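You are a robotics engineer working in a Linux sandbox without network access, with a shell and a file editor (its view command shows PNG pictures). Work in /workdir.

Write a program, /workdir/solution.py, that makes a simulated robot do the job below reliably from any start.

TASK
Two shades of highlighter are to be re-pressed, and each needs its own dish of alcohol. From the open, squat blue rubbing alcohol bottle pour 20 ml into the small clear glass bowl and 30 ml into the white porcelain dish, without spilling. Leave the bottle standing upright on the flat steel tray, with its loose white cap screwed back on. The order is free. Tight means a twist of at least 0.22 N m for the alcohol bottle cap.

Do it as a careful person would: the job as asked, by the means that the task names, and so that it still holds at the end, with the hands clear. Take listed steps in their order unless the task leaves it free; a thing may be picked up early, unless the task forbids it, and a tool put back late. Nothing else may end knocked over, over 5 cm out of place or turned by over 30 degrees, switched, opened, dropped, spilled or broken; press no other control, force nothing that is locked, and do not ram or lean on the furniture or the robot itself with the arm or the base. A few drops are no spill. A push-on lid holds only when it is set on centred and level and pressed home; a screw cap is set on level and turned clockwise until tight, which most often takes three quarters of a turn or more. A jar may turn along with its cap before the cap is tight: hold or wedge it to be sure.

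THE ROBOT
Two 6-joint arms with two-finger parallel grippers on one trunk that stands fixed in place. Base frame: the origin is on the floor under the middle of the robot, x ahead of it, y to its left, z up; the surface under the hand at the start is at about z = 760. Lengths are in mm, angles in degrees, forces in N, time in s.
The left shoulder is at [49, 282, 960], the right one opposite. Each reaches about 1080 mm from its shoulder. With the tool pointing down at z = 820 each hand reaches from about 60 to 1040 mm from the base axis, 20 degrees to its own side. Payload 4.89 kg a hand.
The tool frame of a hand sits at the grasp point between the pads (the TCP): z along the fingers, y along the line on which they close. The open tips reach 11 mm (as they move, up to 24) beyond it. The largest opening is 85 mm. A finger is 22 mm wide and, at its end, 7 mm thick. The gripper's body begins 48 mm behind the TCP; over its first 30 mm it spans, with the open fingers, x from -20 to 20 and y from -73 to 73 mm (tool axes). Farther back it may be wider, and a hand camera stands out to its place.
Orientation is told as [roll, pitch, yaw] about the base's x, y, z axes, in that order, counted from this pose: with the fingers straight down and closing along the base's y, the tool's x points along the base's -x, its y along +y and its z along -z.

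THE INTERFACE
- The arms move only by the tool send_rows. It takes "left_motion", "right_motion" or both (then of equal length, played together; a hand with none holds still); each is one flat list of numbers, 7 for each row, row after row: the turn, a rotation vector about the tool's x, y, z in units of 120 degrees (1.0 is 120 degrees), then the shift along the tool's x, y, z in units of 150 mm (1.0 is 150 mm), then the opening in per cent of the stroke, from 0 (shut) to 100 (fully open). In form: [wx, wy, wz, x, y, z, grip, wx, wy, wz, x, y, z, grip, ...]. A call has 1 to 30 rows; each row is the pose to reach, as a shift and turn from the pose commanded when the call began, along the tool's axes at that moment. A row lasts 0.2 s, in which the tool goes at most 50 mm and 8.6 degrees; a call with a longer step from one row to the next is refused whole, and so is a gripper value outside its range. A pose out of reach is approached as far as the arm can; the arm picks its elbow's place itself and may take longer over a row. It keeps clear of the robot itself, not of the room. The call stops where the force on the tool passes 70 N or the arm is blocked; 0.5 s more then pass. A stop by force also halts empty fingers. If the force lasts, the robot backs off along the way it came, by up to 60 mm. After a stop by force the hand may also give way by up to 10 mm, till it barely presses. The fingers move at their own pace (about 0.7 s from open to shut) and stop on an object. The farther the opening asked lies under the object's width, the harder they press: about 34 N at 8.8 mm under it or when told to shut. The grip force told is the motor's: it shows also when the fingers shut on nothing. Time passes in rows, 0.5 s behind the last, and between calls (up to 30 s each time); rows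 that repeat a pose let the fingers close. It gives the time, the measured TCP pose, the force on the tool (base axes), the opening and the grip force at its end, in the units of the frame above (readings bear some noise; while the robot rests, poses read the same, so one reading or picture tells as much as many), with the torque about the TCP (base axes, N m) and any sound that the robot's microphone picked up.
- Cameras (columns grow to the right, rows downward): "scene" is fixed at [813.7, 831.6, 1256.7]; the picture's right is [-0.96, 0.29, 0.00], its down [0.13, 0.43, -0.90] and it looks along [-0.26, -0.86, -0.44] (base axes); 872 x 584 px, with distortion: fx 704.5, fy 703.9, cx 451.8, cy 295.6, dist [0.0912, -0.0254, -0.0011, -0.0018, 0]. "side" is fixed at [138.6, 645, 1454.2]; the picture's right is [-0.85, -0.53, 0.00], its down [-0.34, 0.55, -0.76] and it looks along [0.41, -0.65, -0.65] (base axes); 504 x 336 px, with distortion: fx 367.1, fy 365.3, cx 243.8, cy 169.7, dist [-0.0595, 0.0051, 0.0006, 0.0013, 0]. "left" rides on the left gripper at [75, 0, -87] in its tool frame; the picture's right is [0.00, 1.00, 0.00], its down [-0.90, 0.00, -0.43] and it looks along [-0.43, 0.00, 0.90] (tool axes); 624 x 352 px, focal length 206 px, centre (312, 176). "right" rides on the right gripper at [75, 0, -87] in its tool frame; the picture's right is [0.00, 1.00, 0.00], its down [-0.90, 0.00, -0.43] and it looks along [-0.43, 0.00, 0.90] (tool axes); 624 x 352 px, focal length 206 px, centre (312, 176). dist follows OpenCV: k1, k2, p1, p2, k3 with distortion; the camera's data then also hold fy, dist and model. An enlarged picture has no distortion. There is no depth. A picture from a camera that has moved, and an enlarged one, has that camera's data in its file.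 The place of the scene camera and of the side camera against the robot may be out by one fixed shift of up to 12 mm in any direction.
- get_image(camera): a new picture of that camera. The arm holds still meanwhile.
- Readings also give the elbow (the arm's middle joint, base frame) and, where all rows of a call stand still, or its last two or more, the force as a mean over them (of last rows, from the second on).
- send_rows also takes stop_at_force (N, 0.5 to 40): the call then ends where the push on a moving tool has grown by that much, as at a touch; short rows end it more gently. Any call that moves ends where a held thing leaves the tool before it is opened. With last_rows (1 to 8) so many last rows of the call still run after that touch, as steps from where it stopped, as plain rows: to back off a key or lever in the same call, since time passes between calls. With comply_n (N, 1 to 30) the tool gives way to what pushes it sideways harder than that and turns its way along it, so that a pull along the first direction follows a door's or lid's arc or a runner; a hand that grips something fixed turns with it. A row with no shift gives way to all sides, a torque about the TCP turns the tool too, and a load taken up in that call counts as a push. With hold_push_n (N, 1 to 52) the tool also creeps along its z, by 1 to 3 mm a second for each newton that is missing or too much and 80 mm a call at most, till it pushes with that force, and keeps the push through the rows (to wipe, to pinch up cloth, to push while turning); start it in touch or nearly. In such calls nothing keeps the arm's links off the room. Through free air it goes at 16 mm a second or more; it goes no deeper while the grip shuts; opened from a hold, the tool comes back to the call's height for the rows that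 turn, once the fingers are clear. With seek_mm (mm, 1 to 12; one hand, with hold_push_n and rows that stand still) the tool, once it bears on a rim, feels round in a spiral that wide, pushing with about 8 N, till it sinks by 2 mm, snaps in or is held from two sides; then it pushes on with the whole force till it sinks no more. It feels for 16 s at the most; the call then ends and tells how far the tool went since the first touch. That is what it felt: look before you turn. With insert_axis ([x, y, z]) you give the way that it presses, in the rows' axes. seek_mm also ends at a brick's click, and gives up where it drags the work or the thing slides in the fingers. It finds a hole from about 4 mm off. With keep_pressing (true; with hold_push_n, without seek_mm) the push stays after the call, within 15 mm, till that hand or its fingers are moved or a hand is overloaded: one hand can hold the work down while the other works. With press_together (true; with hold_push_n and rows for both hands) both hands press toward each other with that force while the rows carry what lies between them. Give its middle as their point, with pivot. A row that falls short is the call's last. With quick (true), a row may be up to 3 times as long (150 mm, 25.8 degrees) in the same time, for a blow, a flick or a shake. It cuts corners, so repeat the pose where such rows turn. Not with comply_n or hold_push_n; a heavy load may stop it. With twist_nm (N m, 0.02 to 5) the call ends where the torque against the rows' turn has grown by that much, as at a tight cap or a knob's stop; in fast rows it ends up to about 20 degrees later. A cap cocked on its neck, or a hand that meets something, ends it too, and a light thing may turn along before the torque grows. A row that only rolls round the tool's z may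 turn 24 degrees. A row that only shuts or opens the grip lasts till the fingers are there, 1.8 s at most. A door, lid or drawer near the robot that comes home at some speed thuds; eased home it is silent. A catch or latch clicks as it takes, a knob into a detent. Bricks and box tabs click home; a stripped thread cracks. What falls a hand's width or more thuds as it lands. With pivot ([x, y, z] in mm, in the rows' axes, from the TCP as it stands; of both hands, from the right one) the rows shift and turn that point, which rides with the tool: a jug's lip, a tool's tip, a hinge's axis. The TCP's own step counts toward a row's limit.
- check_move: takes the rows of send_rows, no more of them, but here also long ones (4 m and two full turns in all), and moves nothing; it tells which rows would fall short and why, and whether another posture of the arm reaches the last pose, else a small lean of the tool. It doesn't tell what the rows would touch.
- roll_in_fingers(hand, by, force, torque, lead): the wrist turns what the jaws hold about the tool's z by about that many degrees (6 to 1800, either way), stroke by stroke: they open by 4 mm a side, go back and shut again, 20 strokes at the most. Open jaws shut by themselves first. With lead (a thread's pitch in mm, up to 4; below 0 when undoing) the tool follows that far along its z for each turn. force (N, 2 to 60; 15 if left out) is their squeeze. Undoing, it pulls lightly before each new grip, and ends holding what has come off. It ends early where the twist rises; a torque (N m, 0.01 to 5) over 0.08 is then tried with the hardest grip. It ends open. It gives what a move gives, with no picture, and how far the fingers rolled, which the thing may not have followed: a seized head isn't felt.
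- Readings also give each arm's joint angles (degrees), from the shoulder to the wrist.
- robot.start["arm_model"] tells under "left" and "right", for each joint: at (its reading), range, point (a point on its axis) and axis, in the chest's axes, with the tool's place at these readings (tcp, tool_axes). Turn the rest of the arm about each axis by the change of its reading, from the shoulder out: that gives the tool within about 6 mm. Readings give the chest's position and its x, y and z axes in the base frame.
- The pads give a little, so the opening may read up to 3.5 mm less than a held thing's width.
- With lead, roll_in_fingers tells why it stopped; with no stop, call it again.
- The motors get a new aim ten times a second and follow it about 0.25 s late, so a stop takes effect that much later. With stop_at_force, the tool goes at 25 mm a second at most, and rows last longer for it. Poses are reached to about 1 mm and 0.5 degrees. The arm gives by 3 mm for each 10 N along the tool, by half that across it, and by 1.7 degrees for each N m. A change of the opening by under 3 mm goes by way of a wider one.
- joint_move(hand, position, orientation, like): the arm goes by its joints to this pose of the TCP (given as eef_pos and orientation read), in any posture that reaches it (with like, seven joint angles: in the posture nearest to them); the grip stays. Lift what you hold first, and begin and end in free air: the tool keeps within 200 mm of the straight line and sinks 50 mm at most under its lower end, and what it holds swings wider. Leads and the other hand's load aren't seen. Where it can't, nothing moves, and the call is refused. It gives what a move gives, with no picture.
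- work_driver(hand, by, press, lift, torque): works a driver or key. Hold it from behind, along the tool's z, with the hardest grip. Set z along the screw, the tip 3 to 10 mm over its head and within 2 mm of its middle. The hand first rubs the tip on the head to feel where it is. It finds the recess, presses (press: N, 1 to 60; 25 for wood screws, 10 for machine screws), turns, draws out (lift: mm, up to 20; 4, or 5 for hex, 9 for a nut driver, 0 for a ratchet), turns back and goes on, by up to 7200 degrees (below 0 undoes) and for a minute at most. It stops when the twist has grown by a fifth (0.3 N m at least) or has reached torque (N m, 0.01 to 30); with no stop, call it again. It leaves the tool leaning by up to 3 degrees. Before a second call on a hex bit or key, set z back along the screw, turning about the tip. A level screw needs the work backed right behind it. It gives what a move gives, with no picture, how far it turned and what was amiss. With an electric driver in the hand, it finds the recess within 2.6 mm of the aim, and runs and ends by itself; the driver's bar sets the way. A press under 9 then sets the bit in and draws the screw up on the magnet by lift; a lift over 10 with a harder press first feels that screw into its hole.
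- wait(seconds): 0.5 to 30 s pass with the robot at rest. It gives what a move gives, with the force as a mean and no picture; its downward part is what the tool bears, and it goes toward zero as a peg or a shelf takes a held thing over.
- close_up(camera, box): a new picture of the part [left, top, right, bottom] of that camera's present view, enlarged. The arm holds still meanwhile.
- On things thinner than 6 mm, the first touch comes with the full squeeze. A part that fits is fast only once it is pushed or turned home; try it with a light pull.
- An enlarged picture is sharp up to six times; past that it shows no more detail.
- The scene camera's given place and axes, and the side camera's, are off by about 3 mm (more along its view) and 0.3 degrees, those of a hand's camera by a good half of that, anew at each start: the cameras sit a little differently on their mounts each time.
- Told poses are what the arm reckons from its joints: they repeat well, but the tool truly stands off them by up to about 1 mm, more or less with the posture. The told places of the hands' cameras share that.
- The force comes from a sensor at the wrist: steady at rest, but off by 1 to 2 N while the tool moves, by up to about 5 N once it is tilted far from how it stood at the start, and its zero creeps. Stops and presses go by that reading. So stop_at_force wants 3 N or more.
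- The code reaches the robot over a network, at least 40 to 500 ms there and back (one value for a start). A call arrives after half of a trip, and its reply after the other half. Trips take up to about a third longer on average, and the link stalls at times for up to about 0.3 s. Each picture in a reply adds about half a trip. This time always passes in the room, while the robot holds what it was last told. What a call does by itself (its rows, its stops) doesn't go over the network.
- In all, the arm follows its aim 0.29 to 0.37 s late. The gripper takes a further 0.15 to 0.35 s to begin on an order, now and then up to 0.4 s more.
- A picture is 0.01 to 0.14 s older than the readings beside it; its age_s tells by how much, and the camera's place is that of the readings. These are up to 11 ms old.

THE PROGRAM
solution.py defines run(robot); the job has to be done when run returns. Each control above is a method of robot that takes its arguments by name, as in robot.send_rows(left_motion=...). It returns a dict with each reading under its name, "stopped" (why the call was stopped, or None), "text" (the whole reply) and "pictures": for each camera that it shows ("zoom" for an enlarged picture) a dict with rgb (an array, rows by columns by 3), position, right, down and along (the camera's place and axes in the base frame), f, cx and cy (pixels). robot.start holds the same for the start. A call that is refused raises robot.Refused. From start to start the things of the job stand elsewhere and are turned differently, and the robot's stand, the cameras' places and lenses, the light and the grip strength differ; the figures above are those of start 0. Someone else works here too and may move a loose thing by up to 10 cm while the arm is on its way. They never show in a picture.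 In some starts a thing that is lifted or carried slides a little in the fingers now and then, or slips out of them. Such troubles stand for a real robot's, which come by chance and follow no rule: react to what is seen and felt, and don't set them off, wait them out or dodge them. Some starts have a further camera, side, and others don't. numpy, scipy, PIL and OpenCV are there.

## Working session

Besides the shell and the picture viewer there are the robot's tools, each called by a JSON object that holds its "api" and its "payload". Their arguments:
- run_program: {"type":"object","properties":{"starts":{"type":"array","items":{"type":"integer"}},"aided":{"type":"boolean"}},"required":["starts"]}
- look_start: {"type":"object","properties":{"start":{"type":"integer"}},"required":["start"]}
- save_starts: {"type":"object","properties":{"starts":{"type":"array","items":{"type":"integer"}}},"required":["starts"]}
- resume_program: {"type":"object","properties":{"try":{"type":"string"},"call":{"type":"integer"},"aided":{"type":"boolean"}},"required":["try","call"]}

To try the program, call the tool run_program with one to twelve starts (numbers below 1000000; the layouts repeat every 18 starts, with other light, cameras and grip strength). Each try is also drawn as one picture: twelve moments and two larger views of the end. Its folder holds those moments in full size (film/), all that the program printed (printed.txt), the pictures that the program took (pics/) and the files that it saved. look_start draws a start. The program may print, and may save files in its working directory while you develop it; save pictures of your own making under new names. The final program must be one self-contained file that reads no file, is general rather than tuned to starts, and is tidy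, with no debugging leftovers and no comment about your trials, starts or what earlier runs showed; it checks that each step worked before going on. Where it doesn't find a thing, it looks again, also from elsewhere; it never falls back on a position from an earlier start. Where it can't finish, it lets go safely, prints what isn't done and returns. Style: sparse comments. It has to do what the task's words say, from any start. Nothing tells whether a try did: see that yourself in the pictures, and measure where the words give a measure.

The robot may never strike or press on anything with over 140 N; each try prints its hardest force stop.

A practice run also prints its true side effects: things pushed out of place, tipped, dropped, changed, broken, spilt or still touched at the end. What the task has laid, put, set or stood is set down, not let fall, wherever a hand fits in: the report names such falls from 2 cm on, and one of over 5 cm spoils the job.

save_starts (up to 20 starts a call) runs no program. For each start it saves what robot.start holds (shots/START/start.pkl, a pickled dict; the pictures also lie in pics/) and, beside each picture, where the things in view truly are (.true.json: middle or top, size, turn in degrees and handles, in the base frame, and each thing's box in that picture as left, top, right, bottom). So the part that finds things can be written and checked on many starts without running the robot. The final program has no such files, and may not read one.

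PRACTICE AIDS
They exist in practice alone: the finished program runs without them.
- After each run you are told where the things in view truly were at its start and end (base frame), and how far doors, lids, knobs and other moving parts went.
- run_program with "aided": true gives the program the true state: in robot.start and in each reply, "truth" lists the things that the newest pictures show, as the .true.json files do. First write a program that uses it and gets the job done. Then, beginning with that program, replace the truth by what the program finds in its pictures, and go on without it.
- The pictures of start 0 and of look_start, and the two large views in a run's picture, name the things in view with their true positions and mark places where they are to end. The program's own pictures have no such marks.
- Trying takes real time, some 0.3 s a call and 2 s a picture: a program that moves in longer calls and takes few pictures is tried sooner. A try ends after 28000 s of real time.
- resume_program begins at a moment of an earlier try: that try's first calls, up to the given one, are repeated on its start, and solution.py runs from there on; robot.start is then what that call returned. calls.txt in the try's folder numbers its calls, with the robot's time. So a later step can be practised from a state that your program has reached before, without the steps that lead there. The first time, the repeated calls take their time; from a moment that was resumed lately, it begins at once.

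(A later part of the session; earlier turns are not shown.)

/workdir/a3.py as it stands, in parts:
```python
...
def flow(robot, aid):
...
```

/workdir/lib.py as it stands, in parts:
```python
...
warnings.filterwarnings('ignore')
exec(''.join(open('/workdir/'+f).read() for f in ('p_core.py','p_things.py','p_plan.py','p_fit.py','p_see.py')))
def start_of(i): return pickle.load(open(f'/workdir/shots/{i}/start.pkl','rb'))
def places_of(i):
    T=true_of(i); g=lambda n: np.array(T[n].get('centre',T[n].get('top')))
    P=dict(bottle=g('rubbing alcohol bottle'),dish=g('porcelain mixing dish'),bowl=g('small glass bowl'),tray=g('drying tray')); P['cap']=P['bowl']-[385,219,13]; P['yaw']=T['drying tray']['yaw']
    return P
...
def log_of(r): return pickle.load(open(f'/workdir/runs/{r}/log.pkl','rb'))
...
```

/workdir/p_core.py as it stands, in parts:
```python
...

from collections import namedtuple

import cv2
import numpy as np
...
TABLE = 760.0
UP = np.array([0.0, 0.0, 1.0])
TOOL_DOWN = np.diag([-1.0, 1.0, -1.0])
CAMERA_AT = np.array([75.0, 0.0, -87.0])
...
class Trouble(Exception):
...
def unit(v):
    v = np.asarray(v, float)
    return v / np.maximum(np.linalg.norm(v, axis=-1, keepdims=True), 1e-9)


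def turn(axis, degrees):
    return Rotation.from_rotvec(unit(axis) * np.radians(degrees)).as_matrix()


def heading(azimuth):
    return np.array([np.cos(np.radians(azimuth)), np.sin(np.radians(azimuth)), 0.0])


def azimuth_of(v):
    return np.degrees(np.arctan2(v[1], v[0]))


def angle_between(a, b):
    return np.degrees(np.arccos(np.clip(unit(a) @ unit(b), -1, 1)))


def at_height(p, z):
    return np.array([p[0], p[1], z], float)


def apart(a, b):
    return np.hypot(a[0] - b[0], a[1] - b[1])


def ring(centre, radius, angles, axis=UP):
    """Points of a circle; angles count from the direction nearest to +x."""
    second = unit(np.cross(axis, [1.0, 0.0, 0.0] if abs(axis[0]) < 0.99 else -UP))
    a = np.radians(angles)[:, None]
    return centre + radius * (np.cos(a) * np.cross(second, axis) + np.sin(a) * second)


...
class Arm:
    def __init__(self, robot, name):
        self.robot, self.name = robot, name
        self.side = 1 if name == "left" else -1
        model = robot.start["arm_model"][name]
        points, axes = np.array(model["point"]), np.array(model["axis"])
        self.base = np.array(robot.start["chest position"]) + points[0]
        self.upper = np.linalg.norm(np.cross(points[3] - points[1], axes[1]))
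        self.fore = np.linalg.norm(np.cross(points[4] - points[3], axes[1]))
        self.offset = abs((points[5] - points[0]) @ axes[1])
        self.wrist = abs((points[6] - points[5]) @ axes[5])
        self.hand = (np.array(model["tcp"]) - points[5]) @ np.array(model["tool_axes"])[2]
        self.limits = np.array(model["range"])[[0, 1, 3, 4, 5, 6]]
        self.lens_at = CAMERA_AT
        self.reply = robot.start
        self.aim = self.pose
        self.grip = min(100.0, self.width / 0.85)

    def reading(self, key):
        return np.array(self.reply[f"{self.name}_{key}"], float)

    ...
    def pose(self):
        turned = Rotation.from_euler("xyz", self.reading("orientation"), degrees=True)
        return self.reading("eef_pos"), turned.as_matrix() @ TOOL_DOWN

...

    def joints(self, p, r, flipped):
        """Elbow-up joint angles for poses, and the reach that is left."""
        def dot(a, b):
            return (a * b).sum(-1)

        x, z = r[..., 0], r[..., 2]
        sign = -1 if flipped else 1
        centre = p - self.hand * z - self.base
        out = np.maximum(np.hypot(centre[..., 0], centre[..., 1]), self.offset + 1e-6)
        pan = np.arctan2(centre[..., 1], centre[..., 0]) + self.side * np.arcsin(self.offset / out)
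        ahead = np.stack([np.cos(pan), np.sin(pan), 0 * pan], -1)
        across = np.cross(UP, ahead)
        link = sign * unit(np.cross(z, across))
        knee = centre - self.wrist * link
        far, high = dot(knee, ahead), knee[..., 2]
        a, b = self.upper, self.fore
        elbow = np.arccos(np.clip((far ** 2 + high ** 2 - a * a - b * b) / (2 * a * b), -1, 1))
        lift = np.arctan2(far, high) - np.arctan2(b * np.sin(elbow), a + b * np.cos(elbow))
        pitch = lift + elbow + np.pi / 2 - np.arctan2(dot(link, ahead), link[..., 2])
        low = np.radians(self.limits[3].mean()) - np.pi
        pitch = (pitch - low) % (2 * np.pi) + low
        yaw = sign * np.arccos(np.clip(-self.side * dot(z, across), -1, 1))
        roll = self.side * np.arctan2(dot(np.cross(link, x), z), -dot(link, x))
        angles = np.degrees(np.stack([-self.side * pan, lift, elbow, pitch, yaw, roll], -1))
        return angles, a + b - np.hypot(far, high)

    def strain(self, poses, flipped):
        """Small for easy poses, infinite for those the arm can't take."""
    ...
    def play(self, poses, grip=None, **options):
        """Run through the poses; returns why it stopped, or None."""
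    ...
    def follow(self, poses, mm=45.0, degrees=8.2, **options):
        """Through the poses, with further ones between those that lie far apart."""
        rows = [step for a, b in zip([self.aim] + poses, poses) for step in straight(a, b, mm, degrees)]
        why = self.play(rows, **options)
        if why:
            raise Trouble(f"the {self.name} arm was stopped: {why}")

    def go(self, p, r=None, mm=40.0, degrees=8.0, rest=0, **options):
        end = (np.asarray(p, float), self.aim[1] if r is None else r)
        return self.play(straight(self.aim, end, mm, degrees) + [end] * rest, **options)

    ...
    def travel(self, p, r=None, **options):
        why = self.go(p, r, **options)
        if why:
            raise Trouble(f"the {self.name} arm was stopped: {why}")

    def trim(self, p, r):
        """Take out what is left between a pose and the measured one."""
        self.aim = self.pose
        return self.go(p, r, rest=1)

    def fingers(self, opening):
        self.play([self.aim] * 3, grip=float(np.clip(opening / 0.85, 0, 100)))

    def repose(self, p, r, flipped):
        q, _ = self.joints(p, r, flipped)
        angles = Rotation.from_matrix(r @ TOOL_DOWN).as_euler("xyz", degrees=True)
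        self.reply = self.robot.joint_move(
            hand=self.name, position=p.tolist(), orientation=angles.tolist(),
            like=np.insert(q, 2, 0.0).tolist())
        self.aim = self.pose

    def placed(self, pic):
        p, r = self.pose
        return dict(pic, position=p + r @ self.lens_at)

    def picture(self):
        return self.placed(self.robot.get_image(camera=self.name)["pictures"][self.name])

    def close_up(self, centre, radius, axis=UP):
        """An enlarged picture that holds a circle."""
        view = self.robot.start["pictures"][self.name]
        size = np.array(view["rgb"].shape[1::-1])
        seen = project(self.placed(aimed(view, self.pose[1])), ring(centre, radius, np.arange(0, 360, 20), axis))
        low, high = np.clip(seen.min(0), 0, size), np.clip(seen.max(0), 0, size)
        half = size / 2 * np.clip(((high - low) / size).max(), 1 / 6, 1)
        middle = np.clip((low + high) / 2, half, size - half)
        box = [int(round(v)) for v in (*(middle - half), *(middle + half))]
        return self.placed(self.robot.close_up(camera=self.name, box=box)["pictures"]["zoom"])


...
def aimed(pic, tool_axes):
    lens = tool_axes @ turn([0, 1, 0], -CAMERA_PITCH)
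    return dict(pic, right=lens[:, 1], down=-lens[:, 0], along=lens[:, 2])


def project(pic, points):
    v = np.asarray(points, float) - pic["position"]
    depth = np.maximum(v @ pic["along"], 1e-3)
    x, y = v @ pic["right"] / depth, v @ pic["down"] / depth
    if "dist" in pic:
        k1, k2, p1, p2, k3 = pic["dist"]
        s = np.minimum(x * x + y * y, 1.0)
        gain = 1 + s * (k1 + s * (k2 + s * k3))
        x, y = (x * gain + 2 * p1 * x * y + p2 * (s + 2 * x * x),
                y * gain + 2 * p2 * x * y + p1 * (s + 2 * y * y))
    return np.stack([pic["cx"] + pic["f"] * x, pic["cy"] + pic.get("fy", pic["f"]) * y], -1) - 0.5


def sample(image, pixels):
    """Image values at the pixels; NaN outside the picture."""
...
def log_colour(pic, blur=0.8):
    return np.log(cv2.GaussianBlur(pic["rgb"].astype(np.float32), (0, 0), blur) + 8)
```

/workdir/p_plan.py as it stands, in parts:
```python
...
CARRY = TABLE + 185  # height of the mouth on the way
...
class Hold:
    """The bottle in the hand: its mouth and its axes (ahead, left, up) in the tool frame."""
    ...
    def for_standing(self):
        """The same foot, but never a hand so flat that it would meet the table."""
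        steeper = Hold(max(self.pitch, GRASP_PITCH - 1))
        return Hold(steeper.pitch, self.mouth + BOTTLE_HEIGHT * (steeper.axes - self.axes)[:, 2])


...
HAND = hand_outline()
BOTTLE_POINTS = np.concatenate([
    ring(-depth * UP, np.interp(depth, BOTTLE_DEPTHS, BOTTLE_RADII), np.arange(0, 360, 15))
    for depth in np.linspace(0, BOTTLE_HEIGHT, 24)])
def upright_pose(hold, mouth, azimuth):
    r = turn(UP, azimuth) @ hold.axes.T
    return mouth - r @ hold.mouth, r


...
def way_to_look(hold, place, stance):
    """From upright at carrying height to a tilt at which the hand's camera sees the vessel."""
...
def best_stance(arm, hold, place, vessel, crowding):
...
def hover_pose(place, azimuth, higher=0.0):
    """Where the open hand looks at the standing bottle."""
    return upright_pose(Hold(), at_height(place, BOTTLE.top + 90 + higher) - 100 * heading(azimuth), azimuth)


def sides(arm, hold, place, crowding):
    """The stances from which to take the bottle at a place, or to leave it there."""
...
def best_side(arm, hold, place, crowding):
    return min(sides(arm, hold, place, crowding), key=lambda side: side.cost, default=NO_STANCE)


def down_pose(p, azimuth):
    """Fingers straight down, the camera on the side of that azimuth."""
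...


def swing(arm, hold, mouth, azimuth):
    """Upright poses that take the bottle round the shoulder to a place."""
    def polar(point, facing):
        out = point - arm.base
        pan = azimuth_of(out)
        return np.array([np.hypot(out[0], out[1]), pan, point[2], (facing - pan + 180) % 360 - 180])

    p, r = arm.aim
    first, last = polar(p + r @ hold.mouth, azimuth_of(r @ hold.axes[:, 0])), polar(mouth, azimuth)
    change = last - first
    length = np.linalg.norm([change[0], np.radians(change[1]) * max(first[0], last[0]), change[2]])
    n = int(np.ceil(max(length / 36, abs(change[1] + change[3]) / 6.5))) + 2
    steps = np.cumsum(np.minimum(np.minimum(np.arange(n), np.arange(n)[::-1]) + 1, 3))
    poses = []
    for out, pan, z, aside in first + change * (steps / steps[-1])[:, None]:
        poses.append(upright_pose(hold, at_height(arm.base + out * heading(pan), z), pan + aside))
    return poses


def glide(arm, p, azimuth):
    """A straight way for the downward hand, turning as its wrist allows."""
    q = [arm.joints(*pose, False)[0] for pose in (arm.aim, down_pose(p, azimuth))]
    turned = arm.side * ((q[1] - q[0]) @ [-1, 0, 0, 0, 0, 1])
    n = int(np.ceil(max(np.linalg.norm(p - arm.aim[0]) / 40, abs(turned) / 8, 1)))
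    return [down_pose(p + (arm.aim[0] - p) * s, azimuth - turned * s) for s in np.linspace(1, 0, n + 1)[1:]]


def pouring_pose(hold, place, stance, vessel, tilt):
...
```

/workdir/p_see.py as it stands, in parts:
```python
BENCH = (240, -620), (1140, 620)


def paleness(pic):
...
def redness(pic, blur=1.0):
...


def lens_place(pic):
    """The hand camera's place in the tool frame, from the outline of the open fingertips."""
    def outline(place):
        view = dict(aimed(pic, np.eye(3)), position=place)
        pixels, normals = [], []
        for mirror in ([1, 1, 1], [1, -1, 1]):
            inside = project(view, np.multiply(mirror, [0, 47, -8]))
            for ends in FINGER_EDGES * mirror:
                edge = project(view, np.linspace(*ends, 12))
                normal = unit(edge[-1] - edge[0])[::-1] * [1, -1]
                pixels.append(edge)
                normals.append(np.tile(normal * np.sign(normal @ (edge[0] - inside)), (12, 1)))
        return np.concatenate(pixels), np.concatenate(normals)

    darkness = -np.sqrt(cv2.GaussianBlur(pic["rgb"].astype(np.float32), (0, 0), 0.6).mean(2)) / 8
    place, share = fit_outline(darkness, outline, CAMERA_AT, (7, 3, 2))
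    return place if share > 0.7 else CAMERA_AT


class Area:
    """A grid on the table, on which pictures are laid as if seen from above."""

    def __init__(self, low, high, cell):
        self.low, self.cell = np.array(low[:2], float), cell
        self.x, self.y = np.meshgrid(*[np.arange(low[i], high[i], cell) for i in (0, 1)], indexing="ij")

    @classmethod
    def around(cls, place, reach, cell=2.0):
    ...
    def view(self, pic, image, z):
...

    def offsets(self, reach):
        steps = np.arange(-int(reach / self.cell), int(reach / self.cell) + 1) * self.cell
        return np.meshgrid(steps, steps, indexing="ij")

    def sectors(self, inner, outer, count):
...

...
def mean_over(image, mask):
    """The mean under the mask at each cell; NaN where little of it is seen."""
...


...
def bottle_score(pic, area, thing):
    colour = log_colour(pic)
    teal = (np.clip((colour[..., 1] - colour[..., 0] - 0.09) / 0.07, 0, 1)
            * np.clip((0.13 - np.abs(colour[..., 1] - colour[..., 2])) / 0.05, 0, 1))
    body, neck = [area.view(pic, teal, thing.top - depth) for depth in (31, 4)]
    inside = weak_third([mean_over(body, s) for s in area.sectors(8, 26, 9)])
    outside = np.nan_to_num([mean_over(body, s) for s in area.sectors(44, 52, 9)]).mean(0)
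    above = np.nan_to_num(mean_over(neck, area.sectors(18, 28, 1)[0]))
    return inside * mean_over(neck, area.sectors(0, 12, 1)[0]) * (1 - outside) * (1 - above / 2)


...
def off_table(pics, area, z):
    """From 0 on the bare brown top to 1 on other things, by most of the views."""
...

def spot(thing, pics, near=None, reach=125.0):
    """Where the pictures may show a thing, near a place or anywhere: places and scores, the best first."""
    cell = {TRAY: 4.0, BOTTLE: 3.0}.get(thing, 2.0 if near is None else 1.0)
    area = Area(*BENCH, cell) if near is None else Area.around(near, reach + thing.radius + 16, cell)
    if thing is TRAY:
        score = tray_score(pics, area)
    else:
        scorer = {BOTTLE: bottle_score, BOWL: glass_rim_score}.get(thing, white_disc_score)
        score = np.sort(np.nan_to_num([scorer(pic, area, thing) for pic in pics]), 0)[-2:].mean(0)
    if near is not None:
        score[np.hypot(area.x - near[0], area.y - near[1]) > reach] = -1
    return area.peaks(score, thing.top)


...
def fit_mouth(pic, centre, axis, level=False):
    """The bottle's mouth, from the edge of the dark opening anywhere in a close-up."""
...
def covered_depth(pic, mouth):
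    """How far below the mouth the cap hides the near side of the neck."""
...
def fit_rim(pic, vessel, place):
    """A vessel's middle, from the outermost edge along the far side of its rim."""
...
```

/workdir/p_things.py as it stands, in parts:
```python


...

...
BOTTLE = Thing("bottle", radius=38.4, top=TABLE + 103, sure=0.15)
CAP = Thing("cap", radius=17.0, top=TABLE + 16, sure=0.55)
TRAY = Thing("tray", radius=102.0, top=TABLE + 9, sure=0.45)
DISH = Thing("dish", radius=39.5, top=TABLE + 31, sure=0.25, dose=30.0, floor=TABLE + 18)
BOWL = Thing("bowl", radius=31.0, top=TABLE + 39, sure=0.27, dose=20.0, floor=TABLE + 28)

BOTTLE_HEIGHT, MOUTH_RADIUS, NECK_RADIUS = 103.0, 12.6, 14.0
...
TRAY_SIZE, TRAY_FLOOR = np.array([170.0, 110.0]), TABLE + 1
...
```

```bash
cd /workdir && python3 - <<'EOF'
s=open('p_core.py').read()
s=s.replace('''        self.lens_at = CAMERA_AT
''','''        self.view = robot.start["pictures"][name]
        self.lens_at, self.balance = lens_place(self.view), white_balance(self.view)
''')
s=s.replace('''        return dict(pic, position=p + r @ self.lens_at)''','''        return dict(pic, position=p + r @ self.lens_at, rgb=pic["rgb"] * self.balance)''')
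s=s.replace('''        view = self.robot.start["pictures"][self.name]
        size = np.array(view["rgb"].shape[1::-1])
        seen = project(self.placed(aimed(view, self.pose[1])), ring(centre, radius, np.arange(0, 360, 20), axis))
''','''        size = np.array(self.view["rgb"].shape[1::-1])
        circle = ring(centre, radius, np.arange(0, 360, 20), axis)
        seen = project(self.placed(aimed(self.view, self.pose[1])), circle)
''')
s=s.replace('''    if "dist" in pic:
        k1, k2, p1, p2, k3 = pic["dist"]
        s = np.minimum(x * x + y * y, 1.0)
        gain = 1 + s * (k1 + s * (k2 + s * k3))
        x, y = (x * gain + 2 * p1 * x * y + p2 * (s + 2 * x * x),
                y * gain + 2 * p2 * x * y + p1 * (s + 2 * y * y))
    return np.stack([pic["cx"] + pic["f"] * x, pic["cy"] + pic.get("fy", pic["f"]) * y], -1) - 0.5''','''    return np.stack([pic["cx"] + pic["f"] * x, pic["cy"] + pic["f"] * y], -1) - 0.5''')
open('p_core.py','w').write(s)
s=open('p_see.py').read()
s=s.replace('''def lens_place''','''def white_balance(pic):
    """The gains that take a camera's colour cast out, from the brown table."""
    colour = log_colour(pic).reshape(-1, 3)
    tint = colour - colour[:, 1:2]
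    brown = (np.abs(tint - TABLE_TINT) < 0.12).all(1)
    return np.exp(TABLE_TINT - np.median(tint[brown], 0)) if brown.mean() > 0.03 else np.ones(3)


def lens_place''')
s=s.replace('''BENCH = (240, -620), (1140, 620)
''','''BENCH = (240, -620), (1140, 620)
TABLE_TINT = np.array([0.22, 0.0, -0.15])
''')
s=s.replace('''    above = np.nan_to_num(mean_over(neck, area.sectors(18, 28, 1)[0]))
    return inside * mean_over(neck, area.sectors(0, 12, 1)[0]) * (1 - outside) * (1 - above / 2)''','''    return inside * (0.4 + 0.6 * mean_over(neck, area.sectors(0, 13, 1)[0])) * (1 - outside)''')
open('p_see.py','w').write(s)
EOF
cat > tmp/t15.py <<'EOF'
import sys,glob; sys.path.insert(0,'.')
from lib import *
def crop(p,g): return dict(p,rgb=p['rgb'][:205]*g)
for r in sorted(glob.glob('runs/013_*')):
    r=r[5:]; L=[e for e in log_of(r) if e['tag']=='survey']; G={e['arm']:white_balance(e['pic']) for e in L[2:4]}
    pics=[crop(e['pic'],G[e['arm']]) for e in L]; P=places_of(int(r.split('start')[1])%18); out=[]
    for th in (BOTTLE,DISH,CAP):
        g=spot(th,pics); (p,s),(p2,s2)=next(g),next(g); out.append(f'{th.name} {(p-P[th.name])[:2]} {s:.2f}/{s2:.2f}')
    print(r,out)
EOF
python3 tmp/t15.py; python3 -c "
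from lib import *
for i in range(18):
    s=start_of(i); print([np.round(np.log(white_balance(s['pictures'][k])),2).tolist() for k in ('left','right')],end=' ')"
```

```text
013_start20 ['bottle [ 1. -4.] 0.66/0.32', 'dish [1. 2.] 0.61/0.11', 'cap [2. 0.] 1.15/0.33']
013_start21 ['bottle [-1. -3.] 0.64/0.24', 'dish [-1. -1.] 0.94/0.10', 'cap [ 0. -2.] 1.14/0.27']
013_start22 ['bottle [-2.  8.] 0.54/0.39', 'dish [-2.  3.] 0.87/0.09', 'cap [ 0. -1.] 1.26/0.30']
013_start23 ['bottle [0. 2.] 0.57/0.15', 'dish [-1.  5.] 0.65/0.11', 'cap [-2.  2.] 1.09/0.31']
013_start26 ['bottle [-18.  43.] 0.61/0.52', 'dish [-2. -1.] 0.50/0.11', 'cap [-2. -1.] 1.19/0.27']
013_start27 ['bottle [-4. 19.] 0.56/0.32', 'dish [-2.  5.] 0.50/0.06', 'cap [0. 2.] 1.11/0.28']
013_start28 ['bottle [-3.  2.] 0.68/0.41', 'dish [1. 1.] 0.43/0.09', 'cap [2. 0.] 1.22/0.28']
013_start29 ['bottle [ 1. -2.] 0.69/0.33', 'dish [-1.  1.] 0.87/0.12', 'cap [0. 0.] 1.20/0.32']
013_start31 ['bottle [ 1. 25.] 0.45/0.16', 'dish [ 0. -1.] 0.87/0.06', 'cap [-2. -3.] 1.10/0.25']
013_start32 ['bottle [-1.  3.] 0.59/0.04', 'dish [0. 0.] 0.52/0.07', 'cap [ 0. -1.] 1.14/0.25']
013_start33 ['bottle [1. 4.] 0.53/0.37', 'dish [-2.  1.] 0.74/0.09', 'cap [0. 0.] 1.18/0.31']
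013_start35 ['bottle [ 0. -2.] 0.54/0.08', 'dish [-1.  1.] 0.99/0.12', 'cap [-2.  0.] 1.08/0.27']
[[0.0, 0.0, 0.01], [-0.02, 0.0, 0.01]] [[0.0, 0.0, -0.01], [-0.05, 0.0, 0.03]] [[0.01, 0.0, 0.02], [-0.0, 0.0, 0.0]] [[-0.01, 0.0, 0.01], [0.02, 0.0, 0.02]] [[0.04, 0.0, -0.01], [0.04, 0.0, -0.01]] [[0.01, 0.0, -0.01], [0.0, 0.0, -0.0]] [[0.01, 0.0, 0.01], [0.01, 0.0, 0.01]] [[0.03, 0.0, -0.01], [0.03, 0.0, -0.01]] [[-0.03, 0.0, 0.02], [0.03, 0.0, -0.01]] [[-0.02, 0.0, -0.0], [0.02, 0.0, -0.01]] [[0.07, 0.0, -0.04], [0.08, 0.0, -0.04]] [[0.03, 0.0, -0.03], [0.03, 0.0, -0.03]] [[-0.02, 0.0, 0.0], [0.03, 0.0, -0.02]] [[-0.03, 0.0, -0.0], [0.02, 0.0, -0.04]] [[-0.01, 0.0, 0.02], [-0.02, 0.0, 0.03]] [[0.05, 0.0, -0.02], [-0.0, 0.0, 0.0]] [[0.04, 0.0, -0.01], [0.0, 0.0, 0.04]] [[0.02, 0.0, -0.01], [-0.02, 0.0, 0.01]] 
```

```bash
cd /workdir && cat > p_job.py <<'EOF'


# ---------------------------------------------------------------- the job

# x, y to either side, z and forward lean of the hands while they look over the bench.
STATIONS = ((450, 200, 1080, 0), (650, 200, 1060, 0), (780, 150, 1040, 22))
CAP_GRIP = 27.0  # the TCP over the cap's lower edge
SEAT_DEPTH, TWIST, STROKE = 9.0, 0.35, 100


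class Job:
    def __init__(self, robot):
        self.arms = [Arm(robot, "left"), Arm(robot, "right")]
        self.places = {}
        self.surveys = 0
        self.clutter = None
        self.carrier = self.capper = None  # the arms that have the bottle and the cap
        self.hold = Hold()
        self.way_back = []
        self.flow = Flow()
        self.ahead = [DISH, BOWL, TRAY]

    def other(self, arm):
        return self.arms[arm is self.arms[0]]

    # Finding things

    def place(self, thing):
        if thing not in self.places:
            self.survey()
        if thing not in self.places:
            raise Trouble(f"the {thing.name} was not found")
        return self.places[thing]

    def moved(self, thing, pic=None):
        """Notes a thing's new place if the picture shows it; else it will be searched for."""
        old = self.places.pop(thing)
        if pic is not None:
            place, score = next(spot(thing, [pic], old))
            if score > thing.sure and apart(place, old) > 8:
                self.places[thing] = place
        return Trouble(f"the {thing.name} is not where it was")

    def survey(self):
        for arm in self.arms:
            if arm.flipped or arm.aim[0][2] < 1000:
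                self.rest(arm, flipped=arm is self.carrier)
        free = [arm for arm in self.arms if arm is not self.carrier]
        aside = (0, 70, -50)[self.surveys % 3]
        self.surveys += 1
        pics = []
        for x, y, z, lean in STATIONS:
            for arm, side in ((free[0], 1), (free[-1], -1)):
                arm.follow([leaning_pose([x + aside / 2, side * (y + aside), z], lean)])
                pics.append(above_fingers(arm.picture()))
        for thing in (BOTTLE, DISH, CAP, TRAY):
            if thing not in self.places:
                place, score = next(spot(thing, pics))
                if score > thing.sure:
                    self.places[thing] = place
        if BOWL not in self.places:
            self.pick_out_bowl(pics, free)
        area = Area(*BENCH, 4.0)
        covered = np.nan_to_num(off_table(pics, area, TABLE + 8)) > 0.6
        for thing, place in self.places.items():
            if thing is not BOWL:
                covered &= np.hypot(area.x - place[0], area.y - place[1]) > thing.radius * 1.1 + 18
        self.clutter = area, ndimage.binary_dilation(covered, iterations=4)
        for arm in free:
            arm.follow([down_pose([560, arm.side * 250, 1080], 180)])

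    def pick_out_bowl(self, pics, free):
        """Glass is faint, so each likely place gets a closer look."""
        likely = (place for place, _ in spot(BOWL, pics)
                  if all(apart(place, known) > 65 for known in self.places.values()))
        for place in islice(likely, 6):
            arm, side = (free[0], 1) if place[1] > 0 else (free[-1], -1)
            x = np.clip(place[0] - 120, 450, 780)
            arm.follow([leaning_pose([x, side * 150, 1040], np.clip((place[0] - x - 40) / 5, 0, 35))])
            found = self.rim(arm, BOWL, place)
            if found is not None:
                self.places[BOWL] = found
                return

    def rim(self, arm, vessel, place):
        """A vessel's exact middle if it is near the place, else None."""
        pic = arm.close_up(at_height(place, vessel.top), vessel.radius + 22)
        rough, score = next(spot(vessel, [pic], place, 16))
        if score > vessel.sure:
            centre, share = fit_rim(pic, vessel, rough)
            if share > 0.5:
                return at_height(centre, vessel.top)
        return None

    def crowding(self, points, beside):
        """A cost for bringing the points near other things."""
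        cost = 0.0
        for thing, place in self.places.items():
            if thing not in (beside, TRAY) and not (thing is BOTTLE and self.carrier):
                near = np.hypot(*(points - place)[:, :2].T) < thing.radius + 12
                cost += 12 * (points[near, 2] < thing.top + 8).any()
        area, covered = self.clutter
        low = points[points[:, 2] < TABLE + 66]
        if len(low):
            cost += 4 * min(10 * area.at(covered, low).mean(), 1)
        return cost

    # Getting about

    def rest(self, arm, flipped):
        """Takes a hand up and out to its own side, into the wrist posture wanted."""
        pan = arm.side * 55
        hold = self.hold if arm is self.carrier else Hold()
        point, mouth = [at_height(arm.base + out * heading(pan), z) for out, z in ((520, 1090), (580, 1100))]
        arm.travel(at_height(arm.aim[0], max(arm.aim[0][2], 950)), mm=30)
        arm.follow(swing(arm, hold, mouth, pan) if arm.flipped else glide(arm, point, pan + 180))
        if arm.flipped != flipped:
            arm.repose(*(upright_pose(hold, mouth, pan) if flipped else down_pose(point, pan + 180)), flipped)

    def carry(self, poses):
        """Takes the bottle to the first pose round the shoulder, and on through the others."""
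        arm, (p, r) = self.carrier, poses[0]
        arm.follow(swing(arm, self.hold, p + r @ self.hold.mouth, azimuth_of(r @ self.hold.axes[:, 0])) + poses)

    # The bottle

    def mouth(self, arm, place, radius=30.0):
        """The mouth of the standing bottle if it is near the place, else None."""
        pic = arm.close_up(place, radius)
        centre, axis, share = fit_mouth(pic, place, UP)
        if share < 0.6 or angle_between(axis, UP) > 6 or abs(centre[2] - place[2]) > 8:
            return None
        ray = centre - pic["position"]
        return pic["position"] + ray * (place - pic["position"])[2] / ray[2]

    def grip_bottle(self, arm, azimuth):
        """Shuts the fingers round the standing bottle; returns its mouth."""
        place = self.place(BOTTLE)
        p, r = hover_pose(place, azimuth, 60)
        arm.follow(swing(arm, Hold(), p + r @ Hold().mouth, azimuth) + [hover_pose(place, azimuth)] * 2, grip=100)
        found, score = next(spot(BOTTLE, [arm.picture()], place, 150))
        mouth = self.mouth(arm, at_height(found, place[2]), 45) if score > BOTTLE.sure else None
        if mouth is None:
            raise self.moved(BOTTLE)
        self.places[BOTTLE] = mouth
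        if apart(mouth, place) > 30:
            raise Trouble("the bottle is not where it was")
        for short, options in ((62, {"mm": 30}), (0, {"mm": 12, "stop_at_force": 6})):
            p, r = upright_pose(Hold(), mouth, azimuth)
            arm.travel(p - short * heading(azimuth) + short / 10 * UP, r, rest=1, **options)
            seen = self.mouth(arm, mouth)
            if seen is None:
                raise self.moved(BOTTLE, arm.picture())
            mouth = self.places[BOTTLE] = seen
        arm.trim(*upright_pose(Hold(), mouth, azimuth))
        arm.fingers(0)
        if not arm.holds(2 * BOTTLE.radius):
            raise Trouble("the fingers missed the bottle")
        return mouth

    def cost_of(self, arm, hold, thing):
        if thing not in self.places:
            return 0.0
        if thing in (BOTTLE, TRAY):
            return best_side(arm, hold, self.places[thing], self.crowding).cost
        return best_stance(arm, hold, self.places[thing], thing, self.crowding).cost

    def take_bottle(self, goal):
        """Has the bottle well held, in a hand that can bring it to the goal."""
        self.place(goal)
        if self.carrier:
            self.measure_hold()
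            if goal is TRAY or self.hold.slid < 11:
                if np.isfinite(self.cost_of(self.carrier, self.hold, goal)):
                    return self.carrier
            self.stand_bottle(self.places[BOTTLE])
        place = self.place(BOTTLE)
        costs = [self.cost_of(arm, Hold(), BOTTLE) + self.cost_of(arm, Hold(), goal)
                 + sum(min(self.cost_of(arm, Hold(), thing), 30) for thing in self.ahead if thing is not goal)
                 - 3 * arm.flipped for arm in self.arms]
        if not np.isfinite(min(costs)):
            raise Trouble(f"no hand can bring the bottle to the {goal.name}")
        arm = self.arms[int(np.argmin(costs))]
        self.rest(self.other(arm), flipped=False)
        if not arm.flipped:
            self.rest(arm, flipped=True)
        mouth = self.grip_bottle(arm, best_side(arm, Hold(), place, self.crowding).azimuth)
        self.carrier, self.hold = arm, Hold()
        arm.follow([(arm.aim[0] + rise * UP, arm.aim[1]) for rise in (5, 12, CARRY - mouth[2])], mm=18)
        self.measure_hold()
        return arm

    def measure_hold(self):
        """The bottle may slide and turn in the fingers."""
        arm = self.carrier
        if not arm.holds(2 * BOTTLE.radius):
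            raise Trouble("the bottle slipped out")
        for radius in (28, 45):
            p, r = arm.pose
            mouth, axis = p + r @ self.hold.mouth, r @ self.hold.axes[:, 2]
            mouth, axis, share = fit_mouth(arm.close_up(mouth, radius, axis), mouth, axis)
            if share > 0.6:
                x, _, z = r.T @ axis
                self.hold = Hold(np.degrees(np.arctan2(-z, x)), r.T @ (mouth - p))
                return
        raise Trouble("the bottle's mouth can't be seen")

    def stand_bottle(self, place):
        """Sets the bottle down so that its mouth comes to the place; returns the hand's picture of it."""
        arm = self.carrier
        side = best_side(arm, self.hold.for_standing(), place, self.crowding)
        if not np.isfinite(side.cost):
            raise Trouble("the place for the bottle is out of reach")
        self.carry([upright_pose(self.hold, at_height(place, CARRY), side.azimuth)] * 2)
        self.measure_hold()
        hold = self.hold.for_standing()
        p, r = upright_pose(hold, place, side.azimuth)
        p = p + 36 * np.sin(np.radians(hold.pitch - self.hold.pitch)) * UP
        arm.travel(p + 26 * UP, r, mm=20, degrees=4)
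        touched = arm.go(p - 7 * UP, mm=3, stop_at_force=4)
        self.measure_hold()
        p, r = arm.pose
        gap = (p + (self.hold.mouth + BOTTLE_POINTS @ self.hold.axes.T) @ r.T)[:, 2].min() + BOTTLE_HEIGHT - place[2]
        if not touched or gap > 4.5:
            raise Trouble("the bottle found no flat place to stand")
        self.places[BOTTLE], self.carrier = place, None
        self.leave_bottle(arm, side.azimuth)
        mouth = self.mouth(arm, place, 45)
        if mouth is None:
            raise self.moved(BOTTLE, arm.picture())
        self.places[BOTTLE] = mouth
        return arm.picture()

    def leave_bottle(self, arm, azimuth):
        arm.fingers(85)
        back = arm.aim[0] - 55 * heading(azimuth) + 12 * UP, arm.aim[1]
        arm.follow([back], mm=15)
        arm.follow([hover_pose(self.places[BOTTLE], azimuth)] * 2)

    # Pouring

    def pour(self, vessel):
        arm = self.take_bottle(vessel)
        place = self.places[vessel]
        stance = best_stance(arm, self.hold, place, vessel, self.crowding)
        way = way_to_look(self.hold, place, stance)
        self.carry(way[:1])
        self.way_back = way[::-1]
        arm.follow(way + way[-1:])
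        place = self.rim(arm, vessel, place)
        if place is None:
            raise self.moved(vessel, arm.picture())
        self.places[vessel] = place
        self.fill(vessel, stance)
        self.way_back = []
        arm.follow(way[-1:], mm=15, degrees=4)
        arm.follow(way[::-1])
        self.ahead.remove(vessel)

    def fill(self, vessel, stance):
        """Pours in measured steps, each a little short of what is missing."""
        arm = self.carrier
        for _ in range(9):
            self.measure_hold()
            ready = self.flow.ready_tilt()
            arm.follow([pouring_pose(self.hold, self.places[vessel], stance, vessel, ready)] * 2, mm=15, degrees=4)
            tilt = self.next_tilt(vessel, self.volume(vessel))
            if tilt is None:
                return
            self.measure_hold()
            arm.follow([pouring_pose(self.hold, self.places[vessel], stance, vessel, t)
                        for t in tilts_of_a_pour(ready, tilt)])
        raise Trouble("the bottle gave too little")

    # Standing and closing

    def put_on_tray(self):
        self.take_bottle(TRAY)
        try:
            pic = self.stand_bottle(at_height(self.places[TRAY], TRAY_FLOOR + BOTTLE_HEIGHT))
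        except Trouble:
            self.places.pop(TRAY)
            raise
        if not on_tray(pic, self.places[BOTTLE]):
            raise self.moved(TRAY)
        self.ahead.remove(TRAY)

    def closing_stances(self, place):
        """Which hand holds the bottle from where, and how the other stands over it."""
        options = []
        for holder in self.arms:
            capper = self.other(holder)
            line = unit(at_height(place - capper.base, 0))
            for side in sides(holder, Hold(), place, self.crowding):
                wrist = place - holder.hand * heading(side.azimuth)
                room = holder.side * np.cross(line, wrist - capper.base)[2]
                for azimuth in (side.azimuth, side.azimuth + 180):
                    poses = [down_pose(place + z * UP, azimuth + a) for z in (10, 100) for a in range(-50, 51, 10)]
                    cost = side.cost + capper.strain(poses, False) + max(220 - room, 0) / 25
                    if room > 110 and np.isfinite(cost):
                        options.append((cost, holder, side.azimuth, azimuth))
        if not options:
            raise Trouble("the hands can't both reach the bottle")
        return min(options, key=lambda option: option[0])[1:]

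    def take_cap(self, arm):
        place = self.place(CAP)

        def cost(azimuth):
            poses = [down_pose(at_height(place, z), azimuth + a) for z in (TABLE + CAP_GRIP, 930) for a in (0, 45, 90)]
            points = np.concatenate([p + HAND * [1, 0.75, 1] @ r.T for p, r in poses[:3]])
            return arm.strain(poses, False) + self.crowding(points, CAP) + angle_between(
                heading(azimuth + 45), at_height(arm.base - place, 0)) / 90

        azimuth = min(range(0, 360, 15), key=cost)
        hover = at_height(place, 930) + 30 * heading(azimuth)
        arm.follow(glide(arm, at_height(hover, 1000), azimuth) + [down_pose(hover, azimuth)] * 2, grip=70)
        for z in (TABLE + 60, TABLE + CAP_GRIP):
            found, score = next(spot(CAP, [arm.close_up(place, 40)], place, 14))
            if score < CAP.sure:
                raise self.moved(CAP, above_fingers(arm.picture()))
            place = self.places[CAP] = found
            options = {"mm": 10, "stop_at_force": 6} if z < TABLE + 60 else {}
            arm.travel(*down_pose(at_height(place, z), azimuth), rest=1, **options)
        # Two grips at right angles centre it in the hand.
        arm.fingers(0)
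        arm.fingers(50)
        arm.play([down_pose(arm.aim[0], azimuth + a) for a in (22.5, 45, 67.5, 90)])
        arm.fingers(0)
        if not arm.holds(2 * CAP.radius):
            raise Trouble("the fingers missed the cap")
        self.capper = arm
        arm.follow([(arm.aim[0] + rise * UP, arm.aim[1]) for rise in (8, 190)], mm=30)

    def close_bottle(self):
        holder, side, azimuth = self.closing_stances(self.place(BOTTLE))
        capper = self.other(holder)
        for arm in sorted(self.arms, key=lambda arm: not arm.flipped):
            self.rest(arm, flipped=arm is holder)
        self.take_cap(capper)
        pan = capper.side * 40
        capper.follow(glide(capper, at_height(capper.base + 520 * heading(pan), 1000), pan + 180))
        mouth = self.grip_bottle(holder, side)
        self.seat_cap(capper, holder, mouth, azimuth)
        self.screw_cap(capper, holder, mouth, azimuth)
        capper.fingers(56)
        self.rest(capper, flipped=False)
        self.leave_bottle(holder, side)

    def seat_cap(self, capper, holder, mouth, azimuth):
        mouth = self.mouth(holder, mouth)
        if mouth is None:
            raise self.moved(BOTTLE)
        over = mouth + (CAP_GRIP + 10) * UP
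        capper.follow(glide(capper, at_height(over, 1000), azimuth) + [down_pose(over, azimuth)] * 2, mm=30)
        capper.trim(*down_pose(over, azimuth))
        capper.go(over - (SEAT_DEPTH + 17) * UP, mm=3, stop_at_force=5)
        if not capper.holds(2 * CAP.radius):
            raise Trouble("the cap slipped out")
        if not self.cap_is_on(holder, mouth, SEAT_DEPTH - 2):
            capper.play([capper.aim] * 3, hold_push_n=8, seek_mm=5)
            if not self.cap_is_on(holder, mouth, SEAT_DEPTH - 2):
                raise Trouble("the cap would not go over the neck")
        self.capper = None

    def cap_is_on(self, holder, mouth, depth):
        return covered_depth(holder.close_up(mouth - 6 * UP, 36), mouth) >= depth

    def screw_cap(self, capper, holder, mouth, azimuth):
        """Each stroke begins with open fingers, which lets the cap settle level."""
        p = at_height(capper.aim[0], mouth[2] + CAP_GRIP - SEAT_DEPTH - 4)
        first = azimuth + STROKE / 2
        for _ in range(8):
            capper.fingers(46)
            capper.follow(glide(capper, p, first))
            capper.fingers(0)
            if not capper.holds(2 * CAP.radius):
                raise Trouble("the cap left the neck")
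            capper.play([down_pose(p, first - a) for a in range(10, STROKE + 1, 10)], hold_push_n=5, twist_nm=TWIST)
            if abs(capper.reading("wrist_torque")[2]) > 0.28:
                capper.fingers(46)
                capper.follow(glide(capper, p, azimuth))
                if self.cap_is_on(holder, mouth, SEAT_DEPTH + 2):
                    return
                raise Trouble("the cap is tight but not home")
        raise Trouble("the cap does not tighten")

    # When something goes wrong

    def recover(self):
        """Rights the bottle if it is held, puts the cap back, and lifts empty hands clear."""
        way, self.way_back = self.way_back, []
        if self.carrier and not self.carrier.holds(2 * BOTTLE.radius):
            self.carrier = None
        if self.capper and not self.capper.holds(2 * CAP.radius):
            self.capper = None
        for arm in sorted(self.arms, key=lambda arm: arm.flipped):
            if arm is self.carrier:
                tilts = [angle_between(r @ self.hold.axes[:, 2], UP) for _, r in [arm.aim] + way]
                way = [pose for pose, tilt in zip(way, tilts[1:]) if tilt < tilts[0]]
                arm.follow(way or [(at_height(arm.aim[0], max(arm.aim[0][2], CARRY - 57)), arm.aim[1])], mm=20)
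            elif arm.aim[0][2] < 950:
                if arm is not self.capper:
                    arm.fingers(85 if arm.flipped else 56)
                arm.travel(at_height(arm.aim[0], 960), mm=20)
        if self.capper:
            arm, place = self.capper, self.places[CAP]
            self.rest(self.other(arm), self.other(arm).flipped)
            azimuth = azimuth_of(arm.base - place)
            arm.follow(glide(arm, at_height(place, 1000), azimuth) + [down_pose(at_height(place, TABLE + 50), azimuth)])
            arm.go(at_height(place, TABLE + CAP_GRIP - 3), mm=3, stop_at_force=4)
            arm.fingers(56)
            self.capper = None
            arm.travel(at_height(place, 980))

    def finish(self):
        if self.carrier:
            self.stand_bottle(self.places[BOTTLE])
        for arm in sorted(self.arms, key=lambda arm: arm.flipped):
            self.rest(arm, arm.flipped)


def attempt(job, robot, step, tries=6):
    """Runs a step till it works; returns what stood in the way if it never does."""
    for _ in range(tries):
        try:
            step()
            return None
        except (Trouble, robot.Refused) as trouble:
            why = trouble
            print(f"Trying again: {why}")
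        try:
            job.recover()
        except (Trouble, robot.Refused) as trouble:
            print(f"Could not back off: {trouble}")
    return why


def run(robot):
    job = Job(robot)
    for what, step in (("30 ml in the porcelain dish", lambda: job.pour(DISH)),
                       ("20 ml in the glass bowl", lambda: job.pour(BOWL)),
                       ("the bottle on the tray", job.put_on_tray),
                       ("the cap screwed tight", job.close_bottle),
                       ("the hands clear", job.finish)):
        why = attempt(job, robot, step)
        if why:
            print(f"Not done: {what} ({why})")
EOF
cat > p_pour.py <<'EOF'


# ---------------------------------------------------------------- the liquid

def tilts_of_a_pour(ready, top):
    return [*np.linspace(ready, top, 8)[1:], *[top] * 10, *np.linspace(top, ready, 4)[1:], *[ready] * 8]


class Flow:
    def __init__(self):
        self.onset = 81.0

    def ready_tilt(self):
        return self.onset - 8
EOF
python3 - <<'EOF'
s=open('p_core.py').read()
s=s.replace('from collections import namedtuple\n','from collections import namedtuple\nfrom itertools import islice\n')
s=s.replace('''    def joints(self''','''    def holds(self, size):
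        return -6 < self.width - size < 2

    def joints(self''')
open('p_core.py','w').write(s)
s=open('p_plan.py').read()
s=s.replace('''def swing(''','''def leaning_pose(p, lean):
    return np.asarray(p, float), turn([0, 1, 0], -lean) @ TOOL_DOWN


def swing(''')
s=s.replace('''    n = int(np.ceil(max(np.linalg.norm(p - arm.aim[0]) / 40, abs(turned) / 8, 1)))''','''    n = int(np.ceil(max(np.linalg.norm(p - arm.aim[0]) / 40, abs(turned) / 8, 1)))''')
open('p_plan.py','w').write(s)
s=open('p_see.py').read()
s=s.replace('''    def offsets(self''','''    def at(self, grid, points):
        cells = np.clip(((points[:, :2] - self.low) / self.cell).round(), 0, np.array(grid.shape) - 1)
        return grid[tuple(cells.astype(int).T)]

    def offsets(self''')
s=s.replace('''class Area:''','''def above_fingers(pic):
    return dict(pic, rgb=pic["rgb"][:205])


class Area:''')
s=s.replace('''def spot(thing''','''def on_tray(pic, place):
    """Whether there is steel, not table, round the near side of the bottle's foot."""
    angles = azimuth_of(pic["position"] - place) + np.arange(-100, 101, 4)
    around = [ring(at_height(place, TRAY_FLOOR), BOTTLE.radius + gap, angles) for gap in (4, 6, 8)]
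    return (sample(redness(pic), project(pic, np.array(around))) > 0.14).mean() < 0.25


def spot(thing''')
open('p_see.py','w').write(s)
EOF
sed -i 's/sure=0.45)/sure=0.68)/' p_things.py; grep -n "sure=" p_things.py
```

```text
7:BOTTLE = Thing("bottle", radius=38.4, top=TABLE + 103, sure=0.15)
8:CAP = Thing("cap", radius=17.0, top=TABLE + 16, sure=0.55)
9:TRAY = Thing("tray", radius=102.0, top=TABLE + 9, sure=0.68)
10:DISH = Thing("dish", radius=39.5, top=TABLE + 31, sure=0.25, dose=30.0, floor=TABLE + 18)
11:BOWL = Thing("bowl", radius=31.0, top=TABLE + 39, sure=0.27, dose=20.0, floor=TABLE + 28)
```

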